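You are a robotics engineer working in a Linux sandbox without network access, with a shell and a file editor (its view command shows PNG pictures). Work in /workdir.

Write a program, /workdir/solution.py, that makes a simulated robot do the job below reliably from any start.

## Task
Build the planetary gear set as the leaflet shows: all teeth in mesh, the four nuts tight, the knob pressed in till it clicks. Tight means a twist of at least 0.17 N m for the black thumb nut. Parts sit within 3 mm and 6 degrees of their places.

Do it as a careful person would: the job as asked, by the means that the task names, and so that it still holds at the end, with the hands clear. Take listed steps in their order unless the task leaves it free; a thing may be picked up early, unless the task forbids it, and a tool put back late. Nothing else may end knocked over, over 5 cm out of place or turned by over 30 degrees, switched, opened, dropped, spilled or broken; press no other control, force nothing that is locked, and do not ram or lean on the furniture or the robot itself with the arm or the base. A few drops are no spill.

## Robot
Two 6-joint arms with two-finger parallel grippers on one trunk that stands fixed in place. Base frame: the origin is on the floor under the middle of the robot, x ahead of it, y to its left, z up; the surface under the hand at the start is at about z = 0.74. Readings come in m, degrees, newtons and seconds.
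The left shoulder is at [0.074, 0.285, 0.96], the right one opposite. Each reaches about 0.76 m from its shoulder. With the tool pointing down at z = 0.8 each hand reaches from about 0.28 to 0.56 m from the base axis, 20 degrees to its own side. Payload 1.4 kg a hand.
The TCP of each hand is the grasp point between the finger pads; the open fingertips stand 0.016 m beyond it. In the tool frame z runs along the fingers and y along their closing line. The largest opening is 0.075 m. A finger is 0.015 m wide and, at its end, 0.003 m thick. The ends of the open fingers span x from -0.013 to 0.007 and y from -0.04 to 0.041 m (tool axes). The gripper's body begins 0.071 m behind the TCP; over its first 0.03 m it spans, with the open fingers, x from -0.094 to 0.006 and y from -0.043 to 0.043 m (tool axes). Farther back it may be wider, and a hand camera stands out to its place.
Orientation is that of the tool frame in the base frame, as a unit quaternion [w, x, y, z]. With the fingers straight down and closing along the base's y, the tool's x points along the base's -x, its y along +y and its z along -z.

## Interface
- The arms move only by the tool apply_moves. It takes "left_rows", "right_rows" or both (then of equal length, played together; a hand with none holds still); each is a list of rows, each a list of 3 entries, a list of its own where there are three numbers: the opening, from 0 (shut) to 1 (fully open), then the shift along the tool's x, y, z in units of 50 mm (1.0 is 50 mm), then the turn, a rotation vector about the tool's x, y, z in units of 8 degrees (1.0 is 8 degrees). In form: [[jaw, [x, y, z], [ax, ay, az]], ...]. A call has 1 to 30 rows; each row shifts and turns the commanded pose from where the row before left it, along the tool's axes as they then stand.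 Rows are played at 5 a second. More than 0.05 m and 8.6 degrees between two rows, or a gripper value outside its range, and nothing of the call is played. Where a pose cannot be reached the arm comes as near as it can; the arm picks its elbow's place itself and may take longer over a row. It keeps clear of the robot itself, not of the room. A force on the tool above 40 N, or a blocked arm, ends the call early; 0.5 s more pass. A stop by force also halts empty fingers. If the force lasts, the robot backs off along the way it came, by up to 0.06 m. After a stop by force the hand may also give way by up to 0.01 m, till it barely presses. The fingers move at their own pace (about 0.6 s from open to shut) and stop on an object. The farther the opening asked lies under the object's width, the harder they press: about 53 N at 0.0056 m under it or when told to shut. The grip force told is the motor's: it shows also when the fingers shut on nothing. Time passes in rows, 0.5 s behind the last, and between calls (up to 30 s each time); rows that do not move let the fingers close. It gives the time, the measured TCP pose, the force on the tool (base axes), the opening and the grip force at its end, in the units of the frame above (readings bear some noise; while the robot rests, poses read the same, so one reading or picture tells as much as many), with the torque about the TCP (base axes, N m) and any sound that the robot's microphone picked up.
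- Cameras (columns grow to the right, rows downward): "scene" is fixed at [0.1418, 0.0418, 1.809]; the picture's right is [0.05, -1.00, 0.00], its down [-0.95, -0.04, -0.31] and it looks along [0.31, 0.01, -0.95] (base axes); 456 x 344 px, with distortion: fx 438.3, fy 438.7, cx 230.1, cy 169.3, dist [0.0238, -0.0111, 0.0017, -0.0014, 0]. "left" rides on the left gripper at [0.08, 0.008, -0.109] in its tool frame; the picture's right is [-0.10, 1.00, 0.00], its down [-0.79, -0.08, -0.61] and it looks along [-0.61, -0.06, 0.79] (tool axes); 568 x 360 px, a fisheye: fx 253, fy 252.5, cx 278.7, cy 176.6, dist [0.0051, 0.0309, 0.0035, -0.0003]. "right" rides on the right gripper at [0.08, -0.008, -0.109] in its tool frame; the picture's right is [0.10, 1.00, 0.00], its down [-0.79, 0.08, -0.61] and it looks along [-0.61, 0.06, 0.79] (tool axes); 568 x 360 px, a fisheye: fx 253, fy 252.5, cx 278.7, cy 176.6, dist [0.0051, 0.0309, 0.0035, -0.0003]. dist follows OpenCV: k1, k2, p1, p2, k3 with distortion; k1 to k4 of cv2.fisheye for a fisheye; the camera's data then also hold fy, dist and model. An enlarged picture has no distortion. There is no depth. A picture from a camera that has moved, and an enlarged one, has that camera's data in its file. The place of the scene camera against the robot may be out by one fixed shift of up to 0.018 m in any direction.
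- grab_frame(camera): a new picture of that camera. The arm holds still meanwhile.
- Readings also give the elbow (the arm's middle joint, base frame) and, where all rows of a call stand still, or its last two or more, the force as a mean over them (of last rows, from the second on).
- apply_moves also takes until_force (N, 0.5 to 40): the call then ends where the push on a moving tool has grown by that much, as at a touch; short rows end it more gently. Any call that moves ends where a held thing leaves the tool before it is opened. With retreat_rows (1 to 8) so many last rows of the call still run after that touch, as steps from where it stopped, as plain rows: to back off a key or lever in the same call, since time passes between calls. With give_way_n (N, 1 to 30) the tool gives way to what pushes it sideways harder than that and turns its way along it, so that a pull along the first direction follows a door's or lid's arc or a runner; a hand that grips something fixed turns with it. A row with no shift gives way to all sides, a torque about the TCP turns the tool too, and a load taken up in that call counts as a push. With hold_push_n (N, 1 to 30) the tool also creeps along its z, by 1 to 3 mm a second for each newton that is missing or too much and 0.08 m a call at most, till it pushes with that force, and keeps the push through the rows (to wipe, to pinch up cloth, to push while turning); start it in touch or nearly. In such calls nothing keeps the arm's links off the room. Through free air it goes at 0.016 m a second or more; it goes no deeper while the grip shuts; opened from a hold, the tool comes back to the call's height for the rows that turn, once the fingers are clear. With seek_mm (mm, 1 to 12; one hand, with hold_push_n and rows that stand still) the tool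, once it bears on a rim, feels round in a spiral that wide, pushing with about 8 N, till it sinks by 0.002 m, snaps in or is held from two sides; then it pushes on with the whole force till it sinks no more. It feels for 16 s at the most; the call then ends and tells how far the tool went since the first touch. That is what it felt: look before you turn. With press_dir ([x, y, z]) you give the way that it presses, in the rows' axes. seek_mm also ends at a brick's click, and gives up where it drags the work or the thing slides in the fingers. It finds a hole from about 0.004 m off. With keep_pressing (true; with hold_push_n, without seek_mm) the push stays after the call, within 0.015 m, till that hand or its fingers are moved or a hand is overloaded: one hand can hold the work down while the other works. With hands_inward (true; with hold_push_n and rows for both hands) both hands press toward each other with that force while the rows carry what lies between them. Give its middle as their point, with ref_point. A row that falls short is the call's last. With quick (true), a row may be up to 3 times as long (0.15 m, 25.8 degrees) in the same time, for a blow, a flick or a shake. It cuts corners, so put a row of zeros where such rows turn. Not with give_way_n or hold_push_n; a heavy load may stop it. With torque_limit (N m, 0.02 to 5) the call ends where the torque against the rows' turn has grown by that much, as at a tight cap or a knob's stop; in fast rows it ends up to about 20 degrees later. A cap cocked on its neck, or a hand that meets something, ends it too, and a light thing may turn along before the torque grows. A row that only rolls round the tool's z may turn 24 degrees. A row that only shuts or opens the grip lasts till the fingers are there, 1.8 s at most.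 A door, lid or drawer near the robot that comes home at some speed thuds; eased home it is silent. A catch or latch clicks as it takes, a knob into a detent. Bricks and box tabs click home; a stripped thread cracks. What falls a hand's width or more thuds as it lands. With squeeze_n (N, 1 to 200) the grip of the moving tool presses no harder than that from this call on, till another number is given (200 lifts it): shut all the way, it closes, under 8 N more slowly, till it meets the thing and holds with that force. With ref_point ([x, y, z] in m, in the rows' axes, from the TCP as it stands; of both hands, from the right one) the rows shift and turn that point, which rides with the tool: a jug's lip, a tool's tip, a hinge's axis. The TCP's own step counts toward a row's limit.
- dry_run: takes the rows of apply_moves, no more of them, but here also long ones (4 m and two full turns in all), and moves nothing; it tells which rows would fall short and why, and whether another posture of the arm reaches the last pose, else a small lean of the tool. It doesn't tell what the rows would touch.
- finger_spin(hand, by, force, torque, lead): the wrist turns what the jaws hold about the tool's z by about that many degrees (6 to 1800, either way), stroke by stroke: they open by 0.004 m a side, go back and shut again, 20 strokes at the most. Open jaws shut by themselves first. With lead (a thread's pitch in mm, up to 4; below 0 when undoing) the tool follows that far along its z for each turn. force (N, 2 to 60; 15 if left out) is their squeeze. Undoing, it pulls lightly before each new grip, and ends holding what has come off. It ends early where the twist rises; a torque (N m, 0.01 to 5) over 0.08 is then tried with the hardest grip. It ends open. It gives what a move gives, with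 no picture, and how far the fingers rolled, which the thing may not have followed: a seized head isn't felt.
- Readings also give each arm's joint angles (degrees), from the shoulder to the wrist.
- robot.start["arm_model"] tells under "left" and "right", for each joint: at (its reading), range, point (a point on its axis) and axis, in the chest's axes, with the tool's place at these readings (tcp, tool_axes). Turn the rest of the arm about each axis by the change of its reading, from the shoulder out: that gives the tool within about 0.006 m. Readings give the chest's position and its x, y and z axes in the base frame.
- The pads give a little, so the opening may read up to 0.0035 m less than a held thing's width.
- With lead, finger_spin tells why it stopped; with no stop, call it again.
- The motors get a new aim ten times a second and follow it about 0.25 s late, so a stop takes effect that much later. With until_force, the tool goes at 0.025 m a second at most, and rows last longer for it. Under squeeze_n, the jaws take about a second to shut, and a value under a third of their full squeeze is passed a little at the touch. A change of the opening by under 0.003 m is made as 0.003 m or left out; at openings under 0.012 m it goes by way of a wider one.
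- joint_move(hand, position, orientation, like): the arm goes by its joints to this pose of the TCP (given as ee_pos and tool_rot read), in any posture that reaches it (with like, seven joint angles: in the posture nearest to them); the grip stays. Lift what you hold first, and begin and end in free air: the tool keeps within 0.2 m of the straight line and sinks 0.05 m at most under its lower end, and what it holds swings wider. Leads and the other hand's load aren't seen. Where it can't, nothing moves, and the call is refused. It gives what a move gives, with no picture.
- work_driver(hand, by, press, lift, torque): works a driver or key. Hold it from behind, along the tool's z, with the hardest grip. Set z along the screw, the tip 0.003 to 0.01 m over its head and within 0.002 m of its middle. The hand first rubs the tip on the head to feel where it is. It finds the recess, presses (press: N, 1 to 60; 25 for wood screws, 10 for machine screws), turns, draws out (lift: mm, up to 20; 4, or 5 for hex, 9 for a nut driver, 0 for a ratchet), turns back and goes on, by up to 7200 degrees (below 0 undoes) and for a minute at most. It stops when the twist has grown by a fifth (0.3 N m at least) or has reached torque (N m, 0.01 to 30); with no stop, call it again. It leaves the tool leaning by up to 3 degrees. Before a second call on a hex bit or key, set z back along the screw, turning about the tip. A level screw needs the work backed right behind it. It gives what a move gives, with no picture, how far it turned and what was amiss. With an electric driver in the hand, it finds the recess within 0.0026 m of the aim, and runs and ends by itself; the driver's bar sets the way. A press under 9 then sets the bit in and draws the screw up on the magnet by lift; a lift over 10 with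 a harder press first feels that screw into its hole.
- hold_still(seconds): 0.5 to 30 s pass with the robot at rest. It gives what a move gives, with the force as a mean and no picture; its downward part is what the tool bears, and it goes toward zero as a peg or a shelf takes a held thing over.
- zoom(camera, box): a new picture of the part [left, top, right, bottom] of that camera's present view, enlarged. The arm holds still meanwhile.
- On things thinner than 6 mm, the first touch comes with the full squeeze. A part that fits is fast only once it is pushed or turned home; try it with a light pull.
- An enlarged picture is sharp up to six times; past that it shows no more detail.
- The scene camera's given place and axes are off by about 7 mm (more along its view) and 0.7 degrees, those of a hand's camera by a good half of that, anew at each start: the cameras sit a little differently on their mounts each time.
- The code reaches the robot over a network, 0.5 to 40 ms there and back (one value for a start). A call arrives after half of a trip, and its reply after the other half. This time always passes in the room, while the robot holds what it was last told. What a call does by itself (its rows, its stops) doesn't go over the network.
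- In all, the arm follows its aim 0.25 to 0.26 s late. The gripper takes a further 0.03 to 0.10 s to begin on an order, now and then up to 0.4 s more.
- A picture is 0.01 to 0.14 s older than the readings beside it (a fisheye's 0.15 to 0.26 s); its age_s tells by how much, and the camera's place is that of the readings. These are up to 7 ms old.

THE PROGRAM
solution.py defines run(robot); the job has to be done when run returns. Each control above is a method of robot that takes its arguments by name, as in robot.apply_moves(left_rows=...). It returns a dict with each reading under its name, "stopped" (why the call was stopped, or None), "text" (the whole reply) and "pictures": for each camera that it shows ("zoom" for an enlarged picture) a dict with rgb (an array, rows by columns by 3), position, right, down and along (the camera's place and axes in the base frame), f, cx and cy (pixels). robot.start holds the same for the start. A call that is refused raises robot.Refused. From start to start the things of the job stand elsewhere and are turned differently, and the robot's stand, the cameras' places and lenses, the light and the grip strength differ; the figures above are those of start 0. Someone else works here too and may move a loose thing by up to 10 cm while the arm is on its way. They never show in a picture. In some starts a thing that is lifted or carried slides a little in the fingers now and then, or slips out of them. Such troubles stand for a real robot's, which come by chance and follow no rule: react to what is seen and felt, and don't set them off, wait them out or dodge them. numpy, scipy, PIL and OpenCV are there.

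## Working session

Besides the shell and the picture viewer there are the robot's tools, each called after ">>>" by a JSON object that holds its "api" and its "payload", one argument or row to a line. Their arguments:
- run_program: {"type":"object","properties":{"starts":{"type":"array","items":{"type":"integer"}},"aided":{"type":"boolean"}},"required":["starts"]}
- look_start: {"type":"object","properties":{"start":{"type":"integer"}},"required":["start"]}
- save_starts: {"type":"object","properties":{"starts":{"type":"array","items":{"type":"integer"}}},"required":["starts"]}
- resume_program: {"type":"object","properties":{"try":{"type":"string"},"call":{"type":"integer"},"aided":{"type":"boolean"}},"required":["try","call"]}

Start 0 reads:
t: 0.0
left_ee_pos: [0.2724, 0.032, 0.9626]
left_tool_rot: [0.005, 0.001, 1.0, -0.002]
left_contact_force: [0.2, 0.1, 0.4]
left_torque: [-0.02, -0.03, -0.01]
left_grip_width: 0.075
left_finger_force: 0.0
left_joint angles: [46.4, 21.4, 0.0, 82.9, 75.1, 90.3, 46.3]
left_elbow: [0.14, 0.2159, 1.2061]
right_ee_pos: [0.3057, -0.2506, 1.0124]
right_tool_rot: [0.003, -0.001, 1.0, -0.001]
right_contact_force: [0.9, 0.7, 0.2]
right_torque: [0.01, -0.01, 0.04]
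right_grip_width: 0.075
right_finger_force: 0.1
right_joint angles: [9.8, 4.9, 0.0, 92.1, 82.8, 90.2, 9.7]
right_elbow: [0.102, -0.2928, 1.2229]
chest position: [0.0001, -0.0, 0.9599]
chest axes: [[1.0, 0.0004, 0.0], [-0.0004, 1.0, 0.0], [0.0, 0.0, 1.0]]
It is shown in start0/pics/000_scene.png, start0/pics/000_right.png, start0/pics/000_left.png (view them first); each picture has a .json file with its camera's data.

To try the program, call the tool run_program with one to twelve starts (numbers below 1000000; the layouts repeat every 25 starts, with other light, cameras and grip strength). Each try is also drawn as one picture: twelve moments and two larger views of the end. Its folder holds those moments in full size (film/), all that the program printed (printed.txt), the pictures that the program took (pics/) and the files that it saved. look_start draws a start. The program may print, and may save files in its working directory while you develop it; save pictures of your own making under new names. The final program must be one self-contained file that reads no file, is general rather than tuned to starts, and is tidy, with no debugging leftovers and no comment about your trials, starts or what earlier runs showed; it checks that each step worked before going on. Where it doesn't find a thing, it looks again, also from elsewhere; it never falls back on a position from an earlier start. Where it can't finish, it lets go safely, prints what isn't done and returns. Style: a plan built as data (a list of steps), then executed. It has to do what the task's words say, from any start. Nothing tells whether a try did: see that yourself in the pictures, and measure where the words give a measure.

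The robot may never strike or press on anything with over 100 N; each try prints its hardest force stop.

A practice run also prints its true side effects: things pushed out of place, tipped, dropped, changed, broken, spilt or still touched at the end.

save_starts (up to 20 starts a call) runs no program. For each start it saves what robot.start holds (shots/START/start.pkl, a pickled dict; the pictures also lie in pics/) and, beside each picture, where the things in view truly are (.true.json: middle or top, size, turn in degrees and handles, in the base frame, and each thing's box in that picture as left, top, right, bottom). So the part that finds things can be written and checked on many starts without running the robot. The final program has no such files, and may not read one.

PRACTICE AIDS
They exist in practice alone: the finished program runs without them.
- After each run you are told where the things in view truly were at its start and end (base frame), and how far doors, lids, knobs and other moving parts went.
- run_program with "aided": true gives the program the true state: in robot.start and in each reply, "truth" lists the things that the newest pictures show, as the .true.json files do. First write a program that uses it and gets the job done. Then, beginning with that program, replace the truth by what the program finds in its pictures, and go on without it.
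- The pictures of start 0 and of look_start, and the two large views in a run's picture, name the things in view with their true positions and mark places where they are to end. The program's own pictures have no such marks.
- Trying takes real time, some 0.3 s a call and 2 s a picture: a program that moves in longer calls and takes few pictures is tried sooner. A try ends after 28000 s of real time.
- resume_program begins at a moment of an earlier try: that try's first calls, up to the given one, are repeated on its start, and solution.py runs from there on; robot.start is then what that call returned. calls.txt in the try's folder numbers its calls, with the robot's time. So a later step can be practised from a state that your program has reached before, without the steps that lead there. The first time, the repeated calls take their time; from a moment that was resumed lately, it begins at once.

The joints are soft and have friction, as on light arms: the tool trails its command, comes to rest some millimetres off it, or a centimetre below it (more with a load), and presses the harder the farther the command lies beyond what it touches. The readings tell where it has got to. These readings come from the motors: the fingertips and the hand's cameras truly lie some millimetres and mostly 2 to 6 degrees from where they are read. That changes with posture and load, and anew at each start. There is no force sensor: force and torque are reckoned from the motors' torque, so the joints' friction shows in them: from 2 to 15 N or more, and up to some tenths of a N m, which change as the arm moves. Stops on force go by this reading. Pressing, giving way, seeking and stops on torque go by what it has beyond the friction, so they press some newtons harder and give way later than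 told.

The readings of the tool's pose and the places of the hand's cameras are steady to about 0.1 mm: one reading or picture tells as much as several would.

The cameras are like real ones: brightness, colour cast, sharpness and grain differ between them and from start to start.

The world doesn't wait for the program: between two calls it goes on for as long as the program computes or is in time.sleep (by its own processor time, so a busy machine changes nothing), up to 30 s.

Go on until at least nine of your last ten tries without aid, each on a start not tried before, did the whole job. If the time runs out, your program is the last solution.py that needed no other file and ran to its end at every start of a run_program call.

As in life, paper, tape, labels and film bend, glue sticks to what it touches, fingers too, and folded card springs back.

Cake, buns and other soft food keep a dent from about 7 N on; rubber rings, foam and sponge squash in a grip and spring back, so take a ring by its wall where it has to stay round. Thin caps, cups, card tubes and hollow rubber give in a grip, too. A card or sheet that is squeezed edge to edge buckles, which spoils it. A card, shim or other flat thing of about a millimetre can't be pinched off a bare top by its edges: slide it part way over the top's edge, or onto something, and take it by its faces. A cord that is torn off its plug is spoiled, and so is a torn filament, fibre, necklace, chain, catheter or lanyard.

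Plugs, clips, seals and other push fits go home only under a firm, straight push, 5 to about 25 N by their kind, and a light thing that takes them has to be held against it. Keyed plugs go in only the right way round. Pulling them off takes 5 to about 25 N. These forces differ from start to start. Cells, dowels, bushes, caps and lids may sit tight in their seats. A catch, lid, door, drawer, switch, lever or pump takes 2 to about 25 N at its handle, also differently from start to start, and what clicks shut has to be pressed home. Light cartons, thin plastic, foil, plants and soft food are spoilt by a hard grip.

```bash
cd /workdir; ls -laR . | head -60; for f in start0/pics/*.json; do echo $f; cat $f; echo; done; nproc; free -g; python3 -V
```

```text
.:
total 16
drwxr-xr-x  4 agent agent 4096 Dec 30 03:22 .
drwxr-xr-x 22 root  root  4096 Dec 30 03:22 ..
drwxr-xr-x  2 agent agent 4096 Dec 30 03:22 pics
drwxr-xr-x  3 agent agent 4096 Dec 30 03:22 start0

./pics:
total 8
drwxr-xr-x 2 agent agent 4096 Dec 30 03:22 .
drwxr-xr-x 4 agent agent 4096 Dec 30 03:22 ..

./start0:
total 12
drwxr-xr-x 3 agent agent 4096 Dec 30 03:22 .
drwxr-xr-x 4 agent agent 4096 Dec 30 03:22 ..
drwxr-xr-x 2 agent agent 4096 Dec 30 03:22 pics

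./start0/pics:
total 888
drwxr-xr-x 2 agent agent   4096 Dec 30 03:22 .
drwxr-xr-x 3 agent agent   4096 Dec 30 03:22 ..
-rw-r--r-- 1 agent agent    273 Jan  1  1970 000_left.json
-rw-r--r-- 1 agent agent 323233 Jan  1  1970 000_left.png
-rw-r--r-- 1 agent agent    273 Jan  1  1970 000_right.json
-rw-r--r-- 1 agent agent 300664 Jan  1  1970 000_right.png
-rw-r--r-- 1 agent agent    271 Jan  1  1970 000_scene.json
-rw-r--r-- 1 agent agent 261540 Jan  1  1970 000_scene.png
start0/pics/000_left.json
{"position": [0.1911, 0.0398, 1.0713], "right": [0.0994, 0.995, -0.0026], "down": [0.7802, -0.0763, 0.6208], "along": [0.6176, -0.0637, -0.784], "f": 253.0, "cx": 278.7, "cy": 176.6, "fy": 252.5, "dist": [0.0051, 0.0309, 0.0035, -0.0003], "model": "fisheye", "age_s": 0.22}
start0/pics/000_right.json
{"position": [0.2252, -0.2583, 1.1214], "right": [-0.1, 0.9949, -0.0029], "down": [0.7842, 0.0807, 0.6151], "along": [0.6123, 0.0592, -0.7884], "f": 253.0, "cx": 278.7, "cy": 176.6, "fy": 252.5, "dist": [0.0051, 0.0309, 0.0035, -0.0003], "model": "fisheye", "age_s": 0.218}
start0/pics/000_scene.json
{"position": [0.1418, 0.0418, 1.809], "right": [0.0457, -0.999, 0.0], "down": [-0.951, -0.0435, -0.306], "along": [0.3057, 0.014, -0.952], "f": 438.3, "cx": 230.1, "cy": 169.3, "fy": 438.7, "dist": [0.0238, -0.0111, 0.0017, -0.0014, 0], "model": "radial", "age_s": 0.083}
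2
               total        used        free      shared  buff/cache   available
Mem:               3           0           3           0           0           3
Swap:              0           0           0
Python 3.13.15
```

View /workdir/start0/pics/000_scene.png

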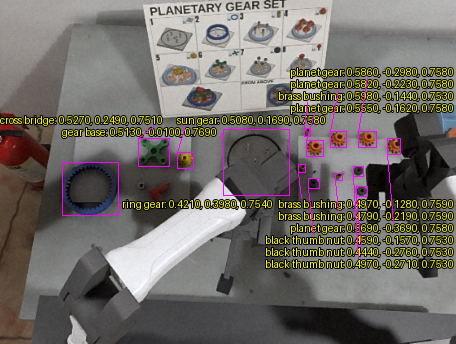

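View /workdir/start0/pics/000_right.png

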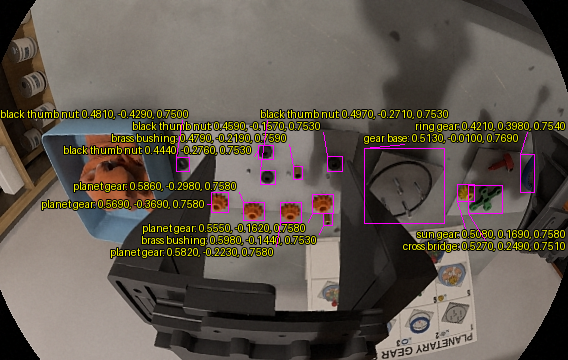

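View /workdir/start0/pics/000_left.png

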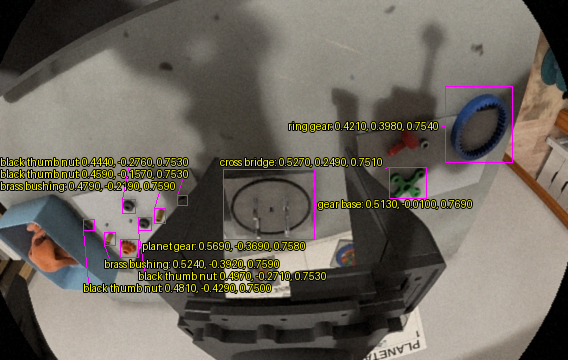

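>>> {"api": "save_starts", "payload": {
  "starts": [0,1,2,3,4,5,6,7,8,9,10,11,12]
}}

```text
shots/0: start.pkl, pics/000_scene.true.json, pics/000_right.true.json, pics/000_left.true.json
shots/1: start.pkl, pics/000_scene.true.json, pics/000_right.true.json, pics/000_left.true.json
shots/2: start.pkl, pics/000_scene.true.json, pics/000_right.true.json, pics/000_left.true.json
shots/3: start.pkl, pics/000_scene.true.json, pics/000_right.true.json, pics/000_left.true.json
shots/4: start.pkl, pics/000_scene.true.json, pics/000_right.true.json, pics/000_left.true.json
shots/5: start.pkl, pics/000_scene.true.json, pics/000_right.true.json, pics/000_left.true.json
shots/6: start.pkl, pics/000_scene.true.json, pics/000_right.true.json, pics/000_left.true.json
shots/7: start.pkl, pics/000_scene.true.json, pics/000_right.true.json, pics/000_left.true.json
shots/8: start.pkl, pics/000_scene.true.json, pics/000_right.true.json, pics/000_left.true.json
shots/9: start.pkl, pics/000_scene.true.json, pics/000_right.true.json, pics/000_left.true.json
shots/10: start.pkl, pics/000_scene.true.json, pics/000_right.true.json, pics/000_left.true.json
shots/11: start.pkl, pics/000_scene.true.json, pics/000_right.true.json, pics/000_left.true.json
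shots/12: start.pkl, pics/000_scene.true.json, pics/000_right.true.json, pics/000_left.true.json
```

>>> {"api": "look_start", "payload": {
  "start": 1
}}

```text
t: 0.0
left_ee_pos: [0.3101, 0.1211, 0.9618]
left_tool_rot: [-0.001, 0.002, 1.0, -0.004]
left_contact_force: [0.7, 0.2, 0.3]
left_torque: [0.0, 0.01, 0.05]
left_grip_width: 0.0749
left_finger_force: 0.1
left_joint angles: [31.2, 15.8, 0.0, 90.7, 73.4, 89.7, 31.0]
left_elbow: [0.139, 0.2518, 1.214]
right_ee_pos: [0.2699, -0.4566, 0.9598]
right_tool_rot: [0.0, 0.002, 1.0, -0.004]
right_contact_force: [1.1, 0.0, -0.1]
right_torque: [0.0, -0.03, -0.02]
right_grip_width: 0.0749
right_finger_force: 0.1
right_joint angles: [-31.5, 5.6, 0.0, 103.3, 70.8, 90.4, -31.3]
right_elbow: [0.099, -0.3239, 1.223]
chest position: [-0.0001, 0.0, 0.9599]
chest axes: [[1.0, 0.0, 0.0], [0.0, 1.0, 0.0], [0.0, 0.0, 1.0]]
pictures: runs/002_start1/pics/000_scene.png, runs/002_start1/pics/000_right.png, runs/002_start1/pics/000_left.png
```

```bash
cd /workdir; ls shots/0 shots/0/pics; cat shots/0/pics/000_scene.true.json; echo; python3 -c "
import pickle
d=pickle.load(open('shots/0/start.pkl','rb'))
for k,v in d.items():
    if k=='pictures':
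        for c,p in v.items(): print(c,{a:(b if a!='rgb' else b.shape) for a,b in p.items()})
    else: print(k,':',v)
"
```

```text
shots/0:
pics
start.pkl

shots/0/pics:
000_left.json
000_left.png
000_left.true.json
000_right.json
000_right.png
000_right.true.json
000_scene.json
000_scene.png
000_scene.true.json
{"time_s": 0.0, "things": [{"name": "gear base", "centre": [0.513, -0.01, 0.769], "size": [0.15, 0.15, 0.059], "yaw": -9.0, "tilt": 0, "foot_top_z": [0.74, 0.799], "box": [223, 129, 289, 195]}, {"name": "ring gear", "centre": [0.421, 0.398, 0.754], "size": [0.132, 0.132, 0.016], "yaw": -142.0, "tilt": 0, "foot_top_z": [0.746, 0.762], "box": [62, 162, 118, 215]}, {"name": "sun gear", "centre": [0.508, 0.169, 0.758], "size": [0.041, 0.041, 0.024], "yaw": 133.0, "tilt": 0, "foot_top_z": [0.746, 0.77], "box": [177, 152, 193, 168]}, {"name": "cross bridge", "centre": [0.527, 0.249, 0.751], "size": [0.073, 0.073, 0.01], "yaw": 91.0, "tilt": 0, "foot_top_z": [0.746, 0.756], "box": [138, 138, 169, 166]}, {"name": "brass bushing", "centre": [0.497, -0.128, 0.759], "size": [0.012, 0.012, 0.026], "yaw": 106.0, "tilt": 0, "foot_top_z": [0.746, 0.772], "box": [298, 164, 305, 172]}, {"name": "planet gear", "centre": [0.555, -0.162, 0.758], "size": [0.041, 0.041, 0.024], "yaw": -90.0, "tilt": 0, "foot_top_z": [0.746, 0.77], "box": [306, 140, 323, 156]}, {"name": "brass bushing", "centre": [0.598, -0.144, 0.753], "size": [0.012, 0.012, 0.026], "yaw": 33.0, "tilt": 0, "foot_top_z": [0.74, 0.766], "box": [304, 128, 310, 136]}, {"name": "planet gear", "centre": [0.582, -0.223, 0.758], "size": [0.041, 0.041, 0.024], "yaw": -21.0, "tilt": 0, "foot_top_z": [0.746, 0.77], "box": [330, 131, 346, 147]}, {"name": "brass bushing", "centre": [0.524, -0.392, 0.759], "size": [0.012, 0.012,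 0.026], "yaw": -174.0, "tilt": 0, "foot_top_z": [0.746, 0.772]}, {"name": "planet gear", "centre": [0.586, -0.298, 0.758], "size": [0.041, 0.041, 0.024], "yaw": -154.0, "tilt": 0, "foot_top_z": [0.746, 0.77], "box": [358, 131, 376, 147]}, {"name": "brass bushing", "centre": [0.479, -0.219, 0.759], "size": [0.012, 0.012, 0.026], "yaw": 120.0, "tilt": 0, "foot_top_z": [0.746, 0.772], "box": [335, 173, 342, 180]}, {"name": "planet gear", "centre": [0.569, -0.369, 0.758], "size": [0.041, 0.041, 0.024], "yaw": 11.0, "tilt": 0, "foot_top_z": [0.746, 0.77], "box": [387, 138, 400, 154]}, {"name": "black thumb nut", "centre": [0.459, -0.157, 0.753], "size": [0.024, 0.024, 0.015], "yaw": 65.0, "tilt": 0, "foot_top_z": [0.746, 0.761], "box": [308, 178, 319, 188]}, {"name": "black thumb nut", "centre": [0.444, -0.276, 0.753], "size": [0.024, 0.024, 0.015], "yaw": 93.0, "tilt": 0, "foot_top_z": [0.746, 0.761], "box": [356, 186, 367, 196]}, {"name": "black thumb nut", "centre": [0.497, -0.271, 0.753], "size": [0.024, 0.024, 0.015], "yaw": -51.0, "tilt": 0, "foot_top_z": [0.746, 0.761], "box": [353, 166, 363, 176]}, {"name": "black thumb nut", "centre": [0.481, -0.429, 0.75], "size": [0.024, 0.024, 0.015], "yaw": 123.0, "tilt": 29, "foot_top_z": [0.736, 0.764]}]}
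stopped : None
text : t: 0.0
left_ee_pos: [0.2724, 0.032, 0.9626]
left_tool_rot: [0.005, 0.001, 1.0, -0.002]
left_contact_force: [0.2, 0.1, 0.4]
left_torque: [-0.02, -0.03, -0.01]
left_grip_width: 0.075
left_finger_force: 0.0
left_joint angles: [46.4, 21.4, 0.0, 82.9, 75.1, 90.3, 46.3]
left_elbow: [0.14, 0.2159, 1.2061]
right_ee_pos: [0.3057, -0.2506, 1.0124]
right_tool_rot: [0.003, -0.001, 1.0, -0.001]
right_contact_force: [0.9, 0.7, 0.2]
right_torque: [0.01, -0.01, 0.04]
right_grip_width: 0.075
right_finger_force: 0.1
right_joint angles: [9.8, 4.9, 0.0, 92.1, 82.8, 90.2, 9.7]
right_elbow: [0.102, -0.2928, 1.2229]
chest position: [0.0001, -0.0, 0.9599]
chest axes: [[1.0, 0.0004, 0.0], [-0.0004, 1.0, 0.0], [0.0, 0.0, 1.0]]
t : 0.0
left_ee_pos : [0.2724, 0.032, 0.9626]
left_tool_rot : [0.005, 0.001, 1.0, -0.002]
left_contact_force : [0.2, 0.1, 0.4]
left_torque : [-0.02, -0.03, -0.01]
left_grip_width : 0.075
left_finger_force : 0.0
left_joint angles : [46.4, 21.4, 0.0, 82.9, 75.1, 90.3, 46.3]
left_elbow : [0.14, 0.2159, 1.2061]
right_ee_pos : [0.3057, -0.2506, 1.0124]
right_tool_rot : [0.003, -0.001, 1.0, -0.001]
right_contact_force : [0.9, 0.7, 0.2]
right_torque : [0.01, -0.01, 0.04]
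right_grip_width : 0.075
right_finger_force : 0.1
right_joint angles : [9.8, 4.9, 0.0, 92.1, 82.8, 90.2, 9.7]
right_elbow : [0.102, -0.2928, 1.2229]
chest position : [0.0001, -0.0, 0.9599]
chest axes : [[1.0, 0.0004, 0.0], [-0.0004, 1.0, 0.0], [0.0, 0.0, 1.0]]
scene {'position': array([0.1418, 0.0418, 1.809 ]), 'right': array([ 0.0457, -0.999 ,  0.    ]), 'down': array([-0.951 , -0.0435, -0.306 ]), 'along': array([ 0.3057,  0.014 , -0.952 ]), 'f': 438.3, 'cx': 230.1, 'cy': 169.3, 'fy': 438.7, 'dist': array([ 0.0238, -0.0111,  0.0017, -0.0014,  0.    ]), 'model': 'radial', 'age_s': 0.083, 'rgb': (344, 456, 3)}
right {'position': array([ 0.2252, -0.2583,  1.1214]), 'right': array([-0.1   ,  0.9949, -0.0029]), 'down': array([0.7842, 0.0807, 0.6151]), 'along': array([ 0.6123,  0.0592, -0.7884]), 'f': 253.0, 'cx': 278.7, 'cy': 176.6, 'fy': 252.5, 'dist': array([ 0.0051,  0.0309,  0.0035, -0.0003]), 'model': 'fisheye', 'age_s': 0.218, 'rgb': (360, 568, 3)}
left {'position': array([0.1911, 0.0398, 1.0713]), 'right': array([ 0.0994,  0.995 , -0.0026]), 'down': array([ 0.7802, -0.0763,  0.6208]), 'along': array([ 0.6176, -0.0637, -0.784 ]), 'f': 253.0, 'cx': 278.7, 'cy': 176.6, 'fy': 252.5, 'dist': array([ 0.0051,  0.0309,  0.0035, -0.0003]), 'model': 'fisheye', 'age_s': 0.22, 'rgb': (360, 568, 3)}
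arm_model : {'left': {'at': [46.43, 21.43, 0.0, 82.91, 75.1, 90.34, 46.28], 'range': [[-148.0, 173.0], [-88.0, 118.0], [0.0, 0.0], [2.0, 175.0], [-88.0, 88.0], [2.0, 178.0], [-118.0, 118.0]], 'point': [[0.06, 0.3, -0.0409], [0.0738, 0.2855, 0.0], [0.0738, 0.2855, 0.0], [0.1402, 0.2156, 0.2458], [0.3141, 0.0329, 0.2432], [0.3418, 0.0037, 0.1696], [0.315, 0.0322, 0.1339]], 'axis': [[0.0, 0.0, -1.0], [0.7246, 0.6892, 0.0], [0.0, 0.0, 0.0], [0.7246, 0.6892, 0.0], [0.7246, 0.6892, 0.0], [0.6892, -0.7246, 0.01], [-0.0112, 0.0031, 0.9999]], 'slides': [False, False, False, False, False, False, False], 'tcp': [0.2725, 0.0319, 0.0025], 'tool_axes': [[-0.9999, 0.0027, -0.0112], [0.0027, 1.0, -0.0031], [0.0112, -0.0031, -0.9999]]}, 'right': {'at': [9.77, 4.86, 0.0, 92.11, 82.79, 90.17, 9.68], 'range': [[-148.0, 173.0], [-88.0, 118.0], [0.0, 0.0], [2.0, 175.0], [-88.0, 88.0], [2.0, 178.0], [-118.0, 118.0]], 'point': [[0.06, -0.3, -0.0409], [0.0797, -0.2966, 0.0], [0.0797, -0.2966, 0.0], [0.1018, -0.2928, 0.2631], [0.3486, -0.2503, 0.2929], [0.3878, -0.2436, 0.219], [0.3491, -0.2503, 0.1836]], 'axis': [[0.0, 0.0, 1.0], [-0.1697, 0.9855, 0.0], [0.0, 0.0, 0.0], [-0.1697, 0.9855, 0.0], [-0.1697, 0.9855, 0.0], [-0.9855, -0.1697, -0.0042], [0.0046, -0.0022, -1.0]], 'slides': [False, False, False, False, False, False, False], 'tcp': [0.3057, -0.2507, 0.0524], 'tool_axes': [[-1.0, -0.0016, -0.0046], [-0.0016, 1.0, -0.0022], [0.0046, -0.0022, -1.0]]}}
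```

>>> {"api": "save_starts", "payload": {
  "starts": [13,14,15,16,17,18,19,20,21,22,23,24]
}}

```text
shots/13: start.pkl, pics/000_scene.true.json, pics/000_right.true.json, pics/000_left.true.json
shots/14: start.pkl, pics/000_scene.true.json, pics/000_right.true.json, pics/000_left.true.json
shots/15: start.pkl, pics/000_scene.true.json, pics/000_right.true.json, pics/000_left.true.json
shots/16: start.pkl, pics/000_scene.true.json, pics/000_right.true.json, pics/000_left.true.json
shots/17: start.pkl, pics/000_scene.true.json, pics/000_right.true.json, pics/000_left.true.json
shots/18: start.pkl, pics/000_scene.true.json, pics/000_right.true.json, pics/000_left.true.json
shots/19: start.pkl, pics/000_scene.true.json, pics/000_right.true.json, pics/000_left.true.json
shots/20: start.pkl, pics/000_scene.true.json, pics/000_right.true.json, pics/000_left.true.json
shots/21: start.pkl, pics/000_scene.true.json, pics/000_right.true.json, pics/000_left.true.json
shots/22: start.pkl, pics/000_scene.true.json, pics/000_right.true.json, pics/000_left.true.json
shots/23: start.pkl, pics/000_scene.true.json, pics/000_right.true.json, pics/000_left.true.json
shots/24: start.pkl, pics/000_scene.true.json, pics/000_right.true.json, pics/000_left.true.json
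```

```bash
cd /workdir; mkdir -p dev tmp; cat > dev/montage.py <<'E'
import sys, cv2, numpy as np
def montage(files, cols, scale=1.0, out='tmp/m.png', labels=None):
    ims=[]
    for i,f in enumerate(files):
        im=cv2.imread(f) if isinstance(f,str) else f
        im=cv2.resize(im,None,fx=scale,fy=scale,interpolation=cv2.INTER_CUBIC if scale>1 else cv2.INTER_AREA)
        if labels: cv2.putText(im,str(labels[i]),(3,14),0,0.5,(0,255,255),1)
        ims.append(im)
    h=max(i.shape[0] for i in ims); w=max(i.shape[1] for i in ims)
    rows=(len(ims)+cols-1)//cols
    M=np.zeros((rows*h,cols*w,3),np.uint8)
    for i,im in enumerate(ims):
        r,c=divmod(i,cols); M[r*h:r*h+im.shape[0],c*w:c*w+im.shape[1]]=im
    cv2.imwrite(out,M)
if __name__=='__main__':
    montage(sys.argv[4:],int(sys.argv[1]),float(sys.argv[2]),sys.argv[3],[f.split('/')[-1][:-4] for f in sys.argv[4:]])
E
python3 -c "
import sys; sys.path.insert(0,'dev')
from montage import *
montage([f'shots/{i}/pics/000_scene.png' for i in range(12)],4,1.0,'tmp/m1.png',list(range(12)))
montage([f'shots/{i}/pics/000_scene.png' for i in range(12,25)],4,1.0,'tmp/m2.png',list(range(12,25)))
"
python3 - <<'E'
import json
for i in range(25):
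    print('---',i)
    seen={}
    for c in ['scene','left','right']:
        for t in json.load(open(f'/workdir/shots/{i}/pics/000_{c}.true.json'))['things']:
            seen[(t['name'],tuple(t['centre']))]=t
    for k,t in sorted(seen.items()):
        print('  ',t['name'],t['centre'],t['size'],t['yaw'],t['tilt'],t['foot_top_z'], {a:b for a,b in t.items() if a not in('name','centre','size','yaw','tilt','foot_top_z','box')} or '')
    if i>=4: break
E
```

```text
--- 0
   black thumb nut [0.444, -0.276, 0.753] [0.024, 0.024, 0.015] 93.0 0 [0.746, 0.761] 
   black thumb nut [0.459, -0.157, 0.753] [0.024, 0.024, 0.015] 65.0 0 [0.746, 0.761] 
   black thumb nut [0.481, -0.429, 0.75] [0.024, 0.024, 0.015] 123.0 29 [0.736, 0.764] 
   black thumb nut [0.497, -0.271, 0.753] [0.024, 0.024, 0.015] -51.0 0 [0.746, 0.761] 
   brass bushing [0.479, -0.219, 0.759] [0.012, 0.012, 0.026] 120.0 0 [0.746, 0.772] 
   brass bushing [0.497, -0.128, 0.759] [0.012, 0.012, 0.026] 106.0 0 [0.746, 0.772] 
   brass bushing [0.524, -0.392, 0.759] [0.012, 0.012, 0.026] -174.0 0 [0.746, 0.772] 
   brass bushing [0.598, -0.144, 0.753] [0.012, 0.012, 0.026] 33.0 0 [0.74, 0.766] 
   cross bridge [0.527, 0.249, 0.751] [0.073, 0.073, 0.01] 91.0 0 [0.746, 0.756] 
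   gear base [0.513, -0.01, 0.769] [0.15, 0.15, 0.059] -9.0 0 [0.74, 0.799] 
   planet gear [0.555, -0.162, 0.758] [0.041, 0.041, 0.024] -90.0 0 [0.746, 0.77] 
   planet gear [0.569, -0.369, 0.758] [0.041, 0.041, 0.024] 11.0 0 [0.746, 0.77] 
   planet gear [0.582, -0.223, 0.758] [0.041, 0.041, 0.024] -21.0 0 [0.746, 0.77] 
   planet gear [0.586, -0.298, 0.758] [0.041, 0.041, 0.024] -154.0 0 [0.746, 0.77] 
   ring gear [0.421, 0.398, 0.754] [0.132, 0.132, 0.016] -142.0 0 [0.746, 0.762] 
   sun gear [0.508, 0.169, 0.758] [0.041, 0.041, 0.024] 133.0 0 [0.746, 0.77] 
--- 1
   black thumb nut [0.418, -0.279, 0.75] [0.024, 0.024, 0.015] -159.0 28 [0.736, 0.764] 
   black thumb nut [0.449, -0.05, 0.753] [0.024, 0.024, 0.015] 93.0 0 [0.746, 0.761] 
   black thumb nut [0.459, -0.144, 0.753] [0.024, 0.024, 0.015] 96.0 0 [0.746, 0.761] 
   black thumb nut [0.597, -0.23, 0.75] [0.024, 0.024, 0.015] 156.0 40 [0.735, 0.766] 
   brass bushing [0.475, -0.085, 0.759] [0.012, 0.012, 0.026] -56.0 0 [0.746, 0.772] 
   brass bushing [0.505, 0.019, 0.759] [0.012, 0.012, 0.026] 21.0 0 [0.746, 0.772] 
   brass bushing [0.523, -0.037, 0.759] [0.012, 0.012, 0.026] -113.0 0 [0.746, 0.772] 
   brass bushing [0.547, -0.278, 0.753] [0.012, 0.012, 0.026] 10.0 0 [0.74, 0.766] 
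   cross bridge [0.507, 0.42, 0.751] [0.073, 0.073, 0.01] -9.0 0 [0.746, 0.756] 
   gear base [0.525, 0.148, 0.769] [0.15, 0.15, 0.059] 57.0 0 [0.74, 0.799] 
   planet gear [0.441, -0.21, 0.758] [0.041, 0.041, 0.024] -137.0 0 [0.746, 0.77] 
   planet gear [0.527, -0.085, 0.758] [0.041, 0.041, 0.024] 100.0 0 [0.746, 0.77] 
   planet gear [0.533, -0.226, 0.758] [0.041, 0.041, 0.024] 22.0 0 [0.746, 0.77] 
   planet gear [0.596, -0.013, 0.757] [0.041, 0.041, 0.024] -91.0 15 [0.74, 0.774] 
   ring gear [0.503, 0.563, 0.754] [0.132, 0.132, 0.016] 79.0 0 [0.746, 0.762] 
   sun gear [0.456, 0.337, 0.758] [0.041, 0.041, 0.024] 1.0 0 [0.746, 0.77] 
--- 2
   black thumb nut [0.434, -0.041, 0.753] [0.024, 0.024, 0.015] -70.0 0 [0.746, 0.761] 
   black thumb nut [0.442, -0.231, 0.753] [0.024, 0.024, 0.015] -145.0 0 [0.746, 0.761] 
   black thumb nut [0.451, -0.284, 0.753] [0.024, 0.024, 0.015] 86.0 0 [0.746, 0.761] 
   black thumb nut [0.565, -0.07, 0.753] [0.024, 0.024, 0.015] -143.0 0 [0.746, 0.761] 
   brass bushing [0.428, -0.158, 0.759] [0.012, 0.012, 0.026] -79.0 0 [0.746, 0.772] 
   brass bushing [0.431, -0.111, 0.759] [0.012, 0.012, 0.026] 156.0 0 [0.746, 0.772] 
   brass bushing [0.491, -0.278, 0.759] [0.012, 0.012, 0.026] -90.0 0 [0.746, 0.772] 
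   brass bushing [0.492, -0.305, 0.759] [0.012, 0.012, 0.026] -74.0 0 [0.746, 0.772] 
   cross bridge [0.575, 0.303, 0.751] [0.073, 0.073, 0.01] -154.0 0 [0.746, 0.756] 
   gear base [0.484, 0.109, 0.769] [0.15, 0.15, 0.059] -88.0 0 [0.74, 0.799] 
   planet gear [0.512, -0.1, 0.758] [0.041, 0.041, 0.024] -78.0 0 [0.746, 0.77] 
   planet gear [0.532, -0.021, 0.758] [0.041, 0.041, 0.024] -1.0 0 [0.746, 0.77] 
   planet gear [0.545, -0.311, 0.758] [0.041, 0.041, 0.024] 118.0 0 [0.746, 0.77] 
   planet gear [0.555, -0.206, 0.758] [0.041, 0.041, 0.024] -68.0 0 [0.746, 0.77] 
   ring gear [0.481, 0.494, 0.754] [0.132, 0.132, 0.016] -33.0 0 [0.746, 0.762] 
   sun gear [0.439, 0.279, 0.758] [0.041, 0.041, 0.024] 105.0 0 [0.746, 0.77] 
--- 3
   black thumb nut [0.432, -0.079, 0.753] [0.024, 0.024, 0.015] -44.0 0 [0.746, 0.761] 
   black thumb nut [0.433, -0.328, 0.753] [0.024, 0.024, 0.015] -90.0 0 [0.746, 0.761] 
   black thumb nut [0.477, -0.346, 0.753] [0.024, 0.024, 0.015] 64.0 0 [0.746, 0.761] 
   black thumb nut [0.482, -0.197, 0.753] [0.024, 0.024, 0.015] 83.0 0 [0.746, 0.761] 
   brass bushing [0.461, -0.291, 0.759] [0.012, 0.012, 0.026] -153.0 0 [0.746, 0.772] 
   brass bushing [0.517, -0.356, 0.759] [0.012, 0.012, 0.026] 3.0 0 [0.746, 0.772] 
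   brass bushing [0.521, -0.308, 0.759] [0.012, 0.012, 0.026] -91.0 0 [0.746, 0.772] 
   brass bushing [0.609, -0.292, 0.746] [0.012, 0.012, 0.026] 89.0 90 [0.737, 0.754] 
   cross bridge [0.56, 0.263, 0.751] [0.073, 0.073, 0.01] 162.0 0 [0.746, 0.756] 
   gear base [0.485, 0.043, 0.769] [0.15, 0.15, 0.059] -86.0 0 [0.74, 0.799] 
   planet gear [0.426, -0.18, 0.758] [0.041, 0.041, 0.024] 47.0 0 [0.746, 0.77] 
   planet gear [0.538, -0.18, 0.758] [0.041, 0.041, 0.024] -12.0 0 [0.746, 0.77] 
   planet gear [0.566, -0.073, 0.758] [0.041, 0.041, 0.024] -179.0 0 [0.746, 0.77] 
   planet gear [0.577, -0.349, 0.758] [0.041, 0.041, 0.024] -39.0 0 [0.746, 0.77] 
   ring gear [0.509, 0.467, 0.754] [0.132, 0.132, 0.016] 128.0 0 [0.746, 0.762] 
   sun gear [0.439, 0.21, 0.758] [0.041, 0.041, 0.024] -88.0 0 [0.746, 0.77] 
--- 4
   black thumb nut [0.433, -0.134, 0.753] [0.024, 0.024, 0.015] -90.0 0 [0.746, 0.761] 
   black thumb nut [0.447, -0.25, 0.753] [0.024, 0.024, 0.015] 115.0 0 [0.746, 0.761] 
   black thumb nut [0.449, -0.329, 0.748] [0.024, 0.024, 0.015] -53.0 7 [0.739, 0.758] 
   black thumb nut [0.459, -0.081, 0.753] [0.024, 0.024, 0.015] 43.0 0 [0.746, 0.761] 
   brass bushing [0.392, -0.321, 0.753] [0.012, 0.012, 0.026] 104.0 0 [0.74, 0.766] 
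   brass bushing [0.459, -0.032, 0.759] [0.012, 0.012, 0.026] -45.0 0 [0.746, 0.772] 
   brass bushing [0.498, -0.111, 0.759] [0.012, 0.012, 0.026] 6.0 0 [0.746, 0.772] 
   brass bushing [0.526, -0.188, 0.759] [0.012, 0.012, 0.026] -122.0 0 [0.746, 0.772] 
   cross bridge [0.493, 0.34, 0.751] [0.073, 0.073, 0.01] 134.0 0 [0.746, 0.756] 
   gear base [0.54, 0.092, 0.769] [0.15, 0.15, 0.059] -84.0 0 [0.74, 0.799] 
   planet gear [0.516, -0.278, 0.758] [0.041, 0.041, 0.024] -44.0 0 [0.746, 0.77] 
   planet gear [0.538, -0.038, 0.758] [0.041, 0.041, 0.024] 42.0 0 [0.746, 0.77] 
   planet gear [0.564, -0.143, 0.758] [0.041, 0.041, 0.024] -8.0 0 [0.746, 0.77] 
   planet gear [0.584, -0.207, 0.758] [0.041, 0.041, 0.024] 122.0 0 [0.746, 0.77] 
   ring gear [0.47, 0.506, 0.754] [0.132, 0.132, 0.016] -116.0 0 [0.746, 0.762] 
   sun gear [0.404, 0.278, 0.758] [0.041, 0.041, 0.024] -93.0 0 [0.746, 0.77] 
```

View /workdir/tmp/m1.png

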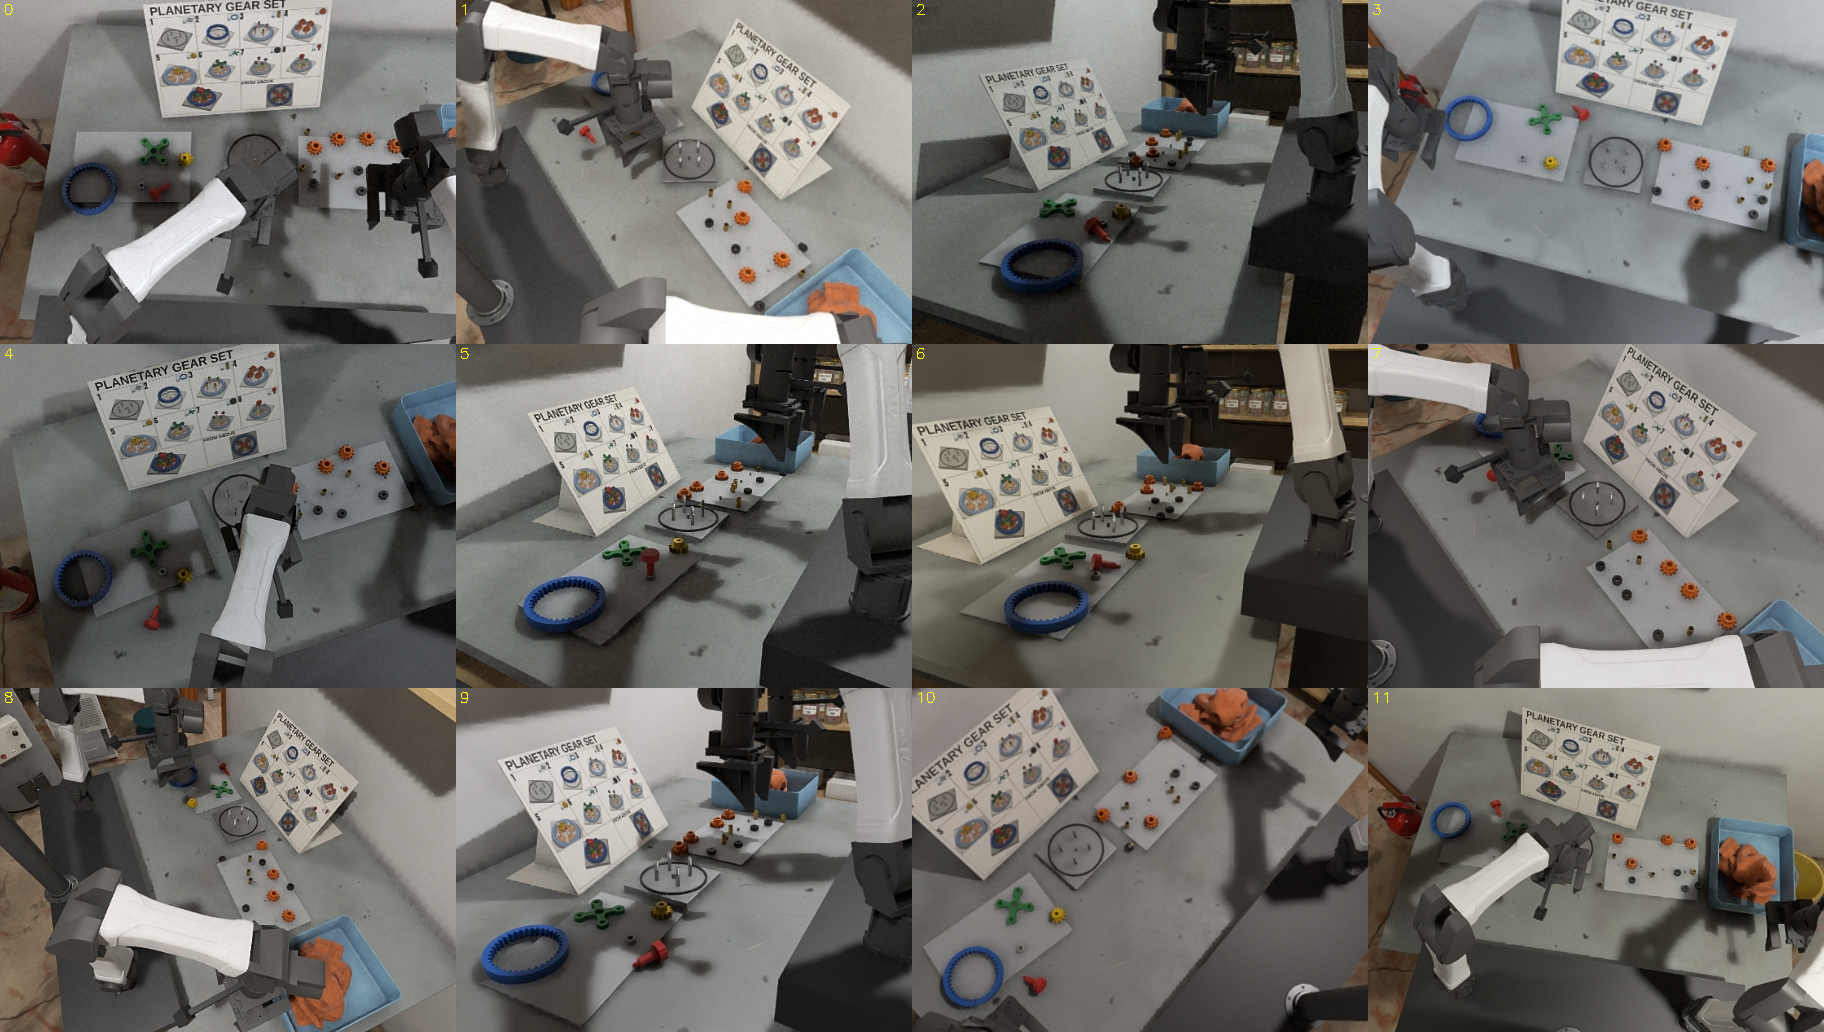

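View /workdir/tmp/m2.png

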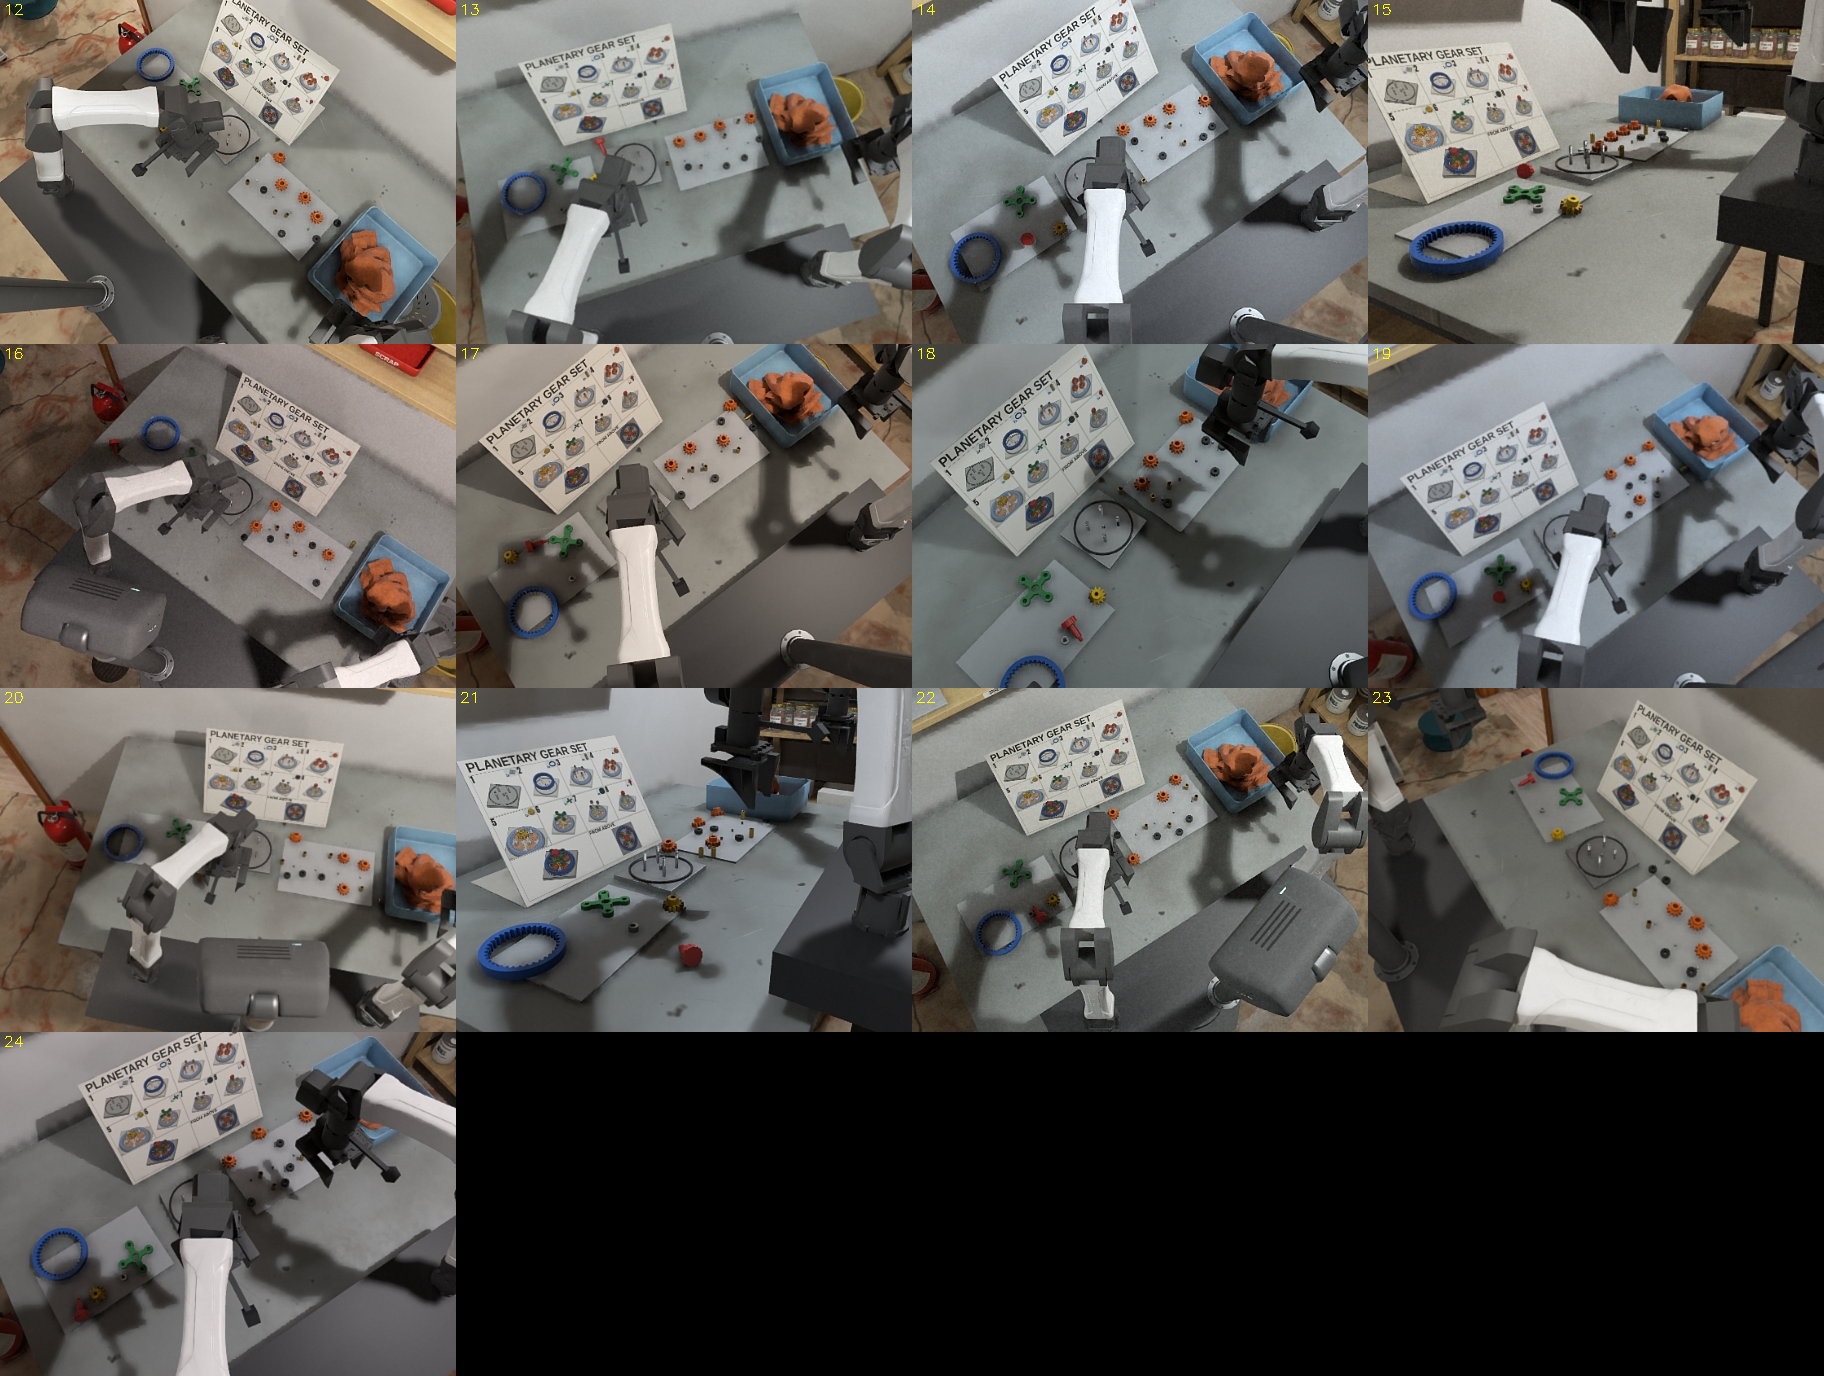

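```bash
cd /workdir; cat > solution.py <<'E'
import numpy as np, cv2
def run(robot):
    print(robot.start.keys())
    print(robot.start.get('truth'))
    r=robot.apply_moves(left_rows=[[1,[0,0.9,-0.2],[0,0,0]]]*3)
    print(r['text']); print(r.keys()); print({k:v['rgb'].shape for k,v in r['pictures'].items()})
    boxes=[[140,0,335,125],[145,10,240,65],[235,5,330,60],[150,42,240,90],[235,38,330,85],[165,78,235,120],[245,72,315,115],[215,125,295,200],[130,130,200,210],[295,125,375,200],[55,155,125,220]]
    for b in boxes:
        r=robot.zoom(camera='scene',box=b)
        p=r['pictures']['zoom']
        print(b,{k:(v if k!='rgb' else v.shape) for k,v in p.items()})
    print(r['text'])
E
```

```text
(no output)
```

>>> {"api": "run_program", "payload": {
  "starts": [0],
  "aided": true
}}

```text
start 0: the program ran to its end; ended at 1 s after 12 calls; force stops 0; side effects: none; picture: runs/004_start0/film.png
truly, at the start (base frame, m): gear base middle [0.513, -0.01, 0.769], turned -9.0 degrees; ring gear middle [0.421, 0.398, 0.754], turned -142.0 degrees; sun gear middle [0.508, 0.169, 0.758], turned 133.0 degrees; cross bridge middle [0.527, 0.249, 0.751], turned 91.0 degrees; brass bushing middle [0.497, -0.128, 0.759], turned 106.0 degrees; planet gear middle [0.555, -0.162, 0.758], turned -90.0 degrees; brass bushing middle [0.598, -0.144, 0.753], turned 33.0 degrees; planet gear middle [0.582, -0.223, 0.758], turned -21.0 degrees; brass bushing middle [0.524, -0.392, 0.759], turned -174.0 degrees; planet gear middle [0.586, -0.298, 0.758], turned -154.0 degrees; brass bushing middle [0.479, -0.219, 0.759], turned 120.0 degrees; planet gear middle [0.569, -0.369, 0.758], turned 11.0 degrees; black thumb nut middle [0.459, -0.157,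 0.753], turned 65.0 degrees; black thumb nut middle [0.444, -0.276, 0.753], turned 93.0 degrees; black thumb nut middle [0.497, -0.271, 0.753], turned -51.0 degrees; black thumb nut middle [0.481, -0.429, 0.75], turned 123.0 degrees
truly, at the end (base frame, m): gear base middle [0.513, -0.01, 0.769], turned -9.0 degrees; ring gear middle [0.421, 0.398, 0.754], turned -142.0 degrees; sun gear middle [0.508, 0.169, 0.758], turned 133.0 degrees; cross bridge middle [0.527, 0.249, 0.751], turned 91.0 degrees; brass bushing middle [0.497, -0.128, 0.759], turned 106.0 degrees; planet gear middle [0.555, -0.162, 0.758], turned -90.0 degrees; brass bushing middle [0.598, -0.144, 0.753], turned 33.0 degrees; planet gear middle [0.582, -0.223, 0.758], turned -21.0 degrees; brass bushing middle [0.524, -0.392, 0.759], turned -174.0 degrees; planet gear middle [0.586, -0.298, 0.758], turned -154.0 degrees; brass bushing middle [0.479, -0.219, 0.759], turned 120.0 degrees; planet gear middle [0.569, -0.369, 0.758], turned 11.0 degrees; black thumb nut middle [0.459, -0.157, 0.753], turned 65.0 degrees; black thumb nut middle [0.444, -0.276, 0.753], turned 93.0 degrees; black thumb nut middle [0.497, -0.271, 0.753], turned -51.0 degrees; black thumb nut middle [0.481, -0.429, 0.75], turned 123.0 degrees
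0.1418, 0.0418, 1.809 ]), 'right': array([ 0.0457, -0.999 ,  0.    ]), 'down': array([-0.951 , -0.0435, -0.306 ]), 'along': array([ 0.3057,  0.014 , -0.952 ]), 'f': 2105.3, 'cx': -23.9, 'cy': 829.2, 'age_s': 0.072, 'rgb': (347, 456, 3)}
[150, 42, 240, 90] {'position': array([0.1418, 0.0418, 1.809 ]), 'right': array([ 0.0457, -0.999 ,  0.    ]), 'down': array([-0.951 , -0.0435, -0.306 ]), 'along': array([ 0.3057,  0.014 , -0.952 ]), 'f': 2225.2, 'cx': 405.6, 'cy': 696.9, 'age_s': 0.092, 'rgb': (347, 456, 3)}
[235, 38, 330, 85] {'position': array([0.1418, 0.0418, 1.809 ]), 'right': array([ 0.0457, -0.999 ,  0.    ]), 'down': array([-0.951 , -0.0435, -0.306 ]), 'along': array([ 0.3057,  0.014 , -0.952 ]), 'f': 2105.3, 'cx': -23.9, 'cy': 690.6, 'age_s': 0.102, 'rgb': (347, 456, 3)}
[165, 78, 235, 120] {'position': array([0.1418, 0.0418, 1.809 ]), 'right': array([ 0.0457, -0.999 ,  0.    ]), 'down': array([-0.951 , -0.0435, -0.306 ]), 'along': array([ 0.3057,  0.014 , -0.952 ]), 'f': 2855.1, 'cx': 423.6, 'cy': 630.6, 'age_s': 0.078, 'rgb': (347, 456, 3)}
[245, 72, 315, 115] {'position': array([0.1418, 0.0418, 1.809 ]), 'right': array([ 0.0457, -0.999 ,  0.    ]), 'down': array([-0.951 , -0.0435, -0.306 ]), 'along': array([ 0.3057,  0.014 , -0.952 ]), 'f': 2855.1, 'cx': -97.4, 'cy': 666.6, 'age_s': 0.098, 'rgb': (347, 456, 3)}
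[215, 125, 295, 200] {'position': array([0.1418, 0.0418, 1.809 ]), 'right': array([ 0.0457, -0.999 ,  0.    ]), 'down': array([-0.951 , -0.0435, -0.306 ]), 'along': array([ 0.3057,  0.014 , -0.952 ]), 'f': 2028.0, 'cx': 112.7, 'cy': 204.7, 'age_s': 0.075, 'rgb': (347, 456, 3)}
[130, 130, 200, 210] {'position': array([0.1418, 0.0418, 1.809 ]), 'right': array([ 0.0457, -0.999 ,  0.    ]), 'down': array([-0.951 , -0.0435, -0.306 ]), 'along': array([ 0.3057,  0.014 , -0.952 ]), 'f': 1902.3, 'cx': 509.9, 'cy': 170.5, 'age_s': 0.085, 'rgb': (347, 456, 3)}
[295, 125, 375, 200] {'position': array([0.1418, 0.0418, 1.809 ]), 'right': array([ 0.0457, -0.999 ,  0.    ]), 'down': array([-0.951 , -0.0435, -0.306 ]), 'along': array([ 0.3057,  0.014 , -0.952 ]), 'f': 2030.2, 'cx': -257.7, 'cy': 204.9, 'age_s': 0.095, 'rgb': (347, 456, 3)}
[55, 155, 125, 220] {'position': array([0.1418, 0.0418, 1.809 ]), 'right': array([ 0.0457, -0.999 ,  0.    ]), 'down': array([-0.951 , -0.0435, -0.306 ]), 'along': array([ 0.3057,  0.014 , -0.952 ]), 'f': 2345.7, 'cx': 974.4, 'cy': 76.8, 'age_s': 0.081, 'rgb': (347, 456, 3)}
5.35 times; it has an f, cx and cy of its own
```

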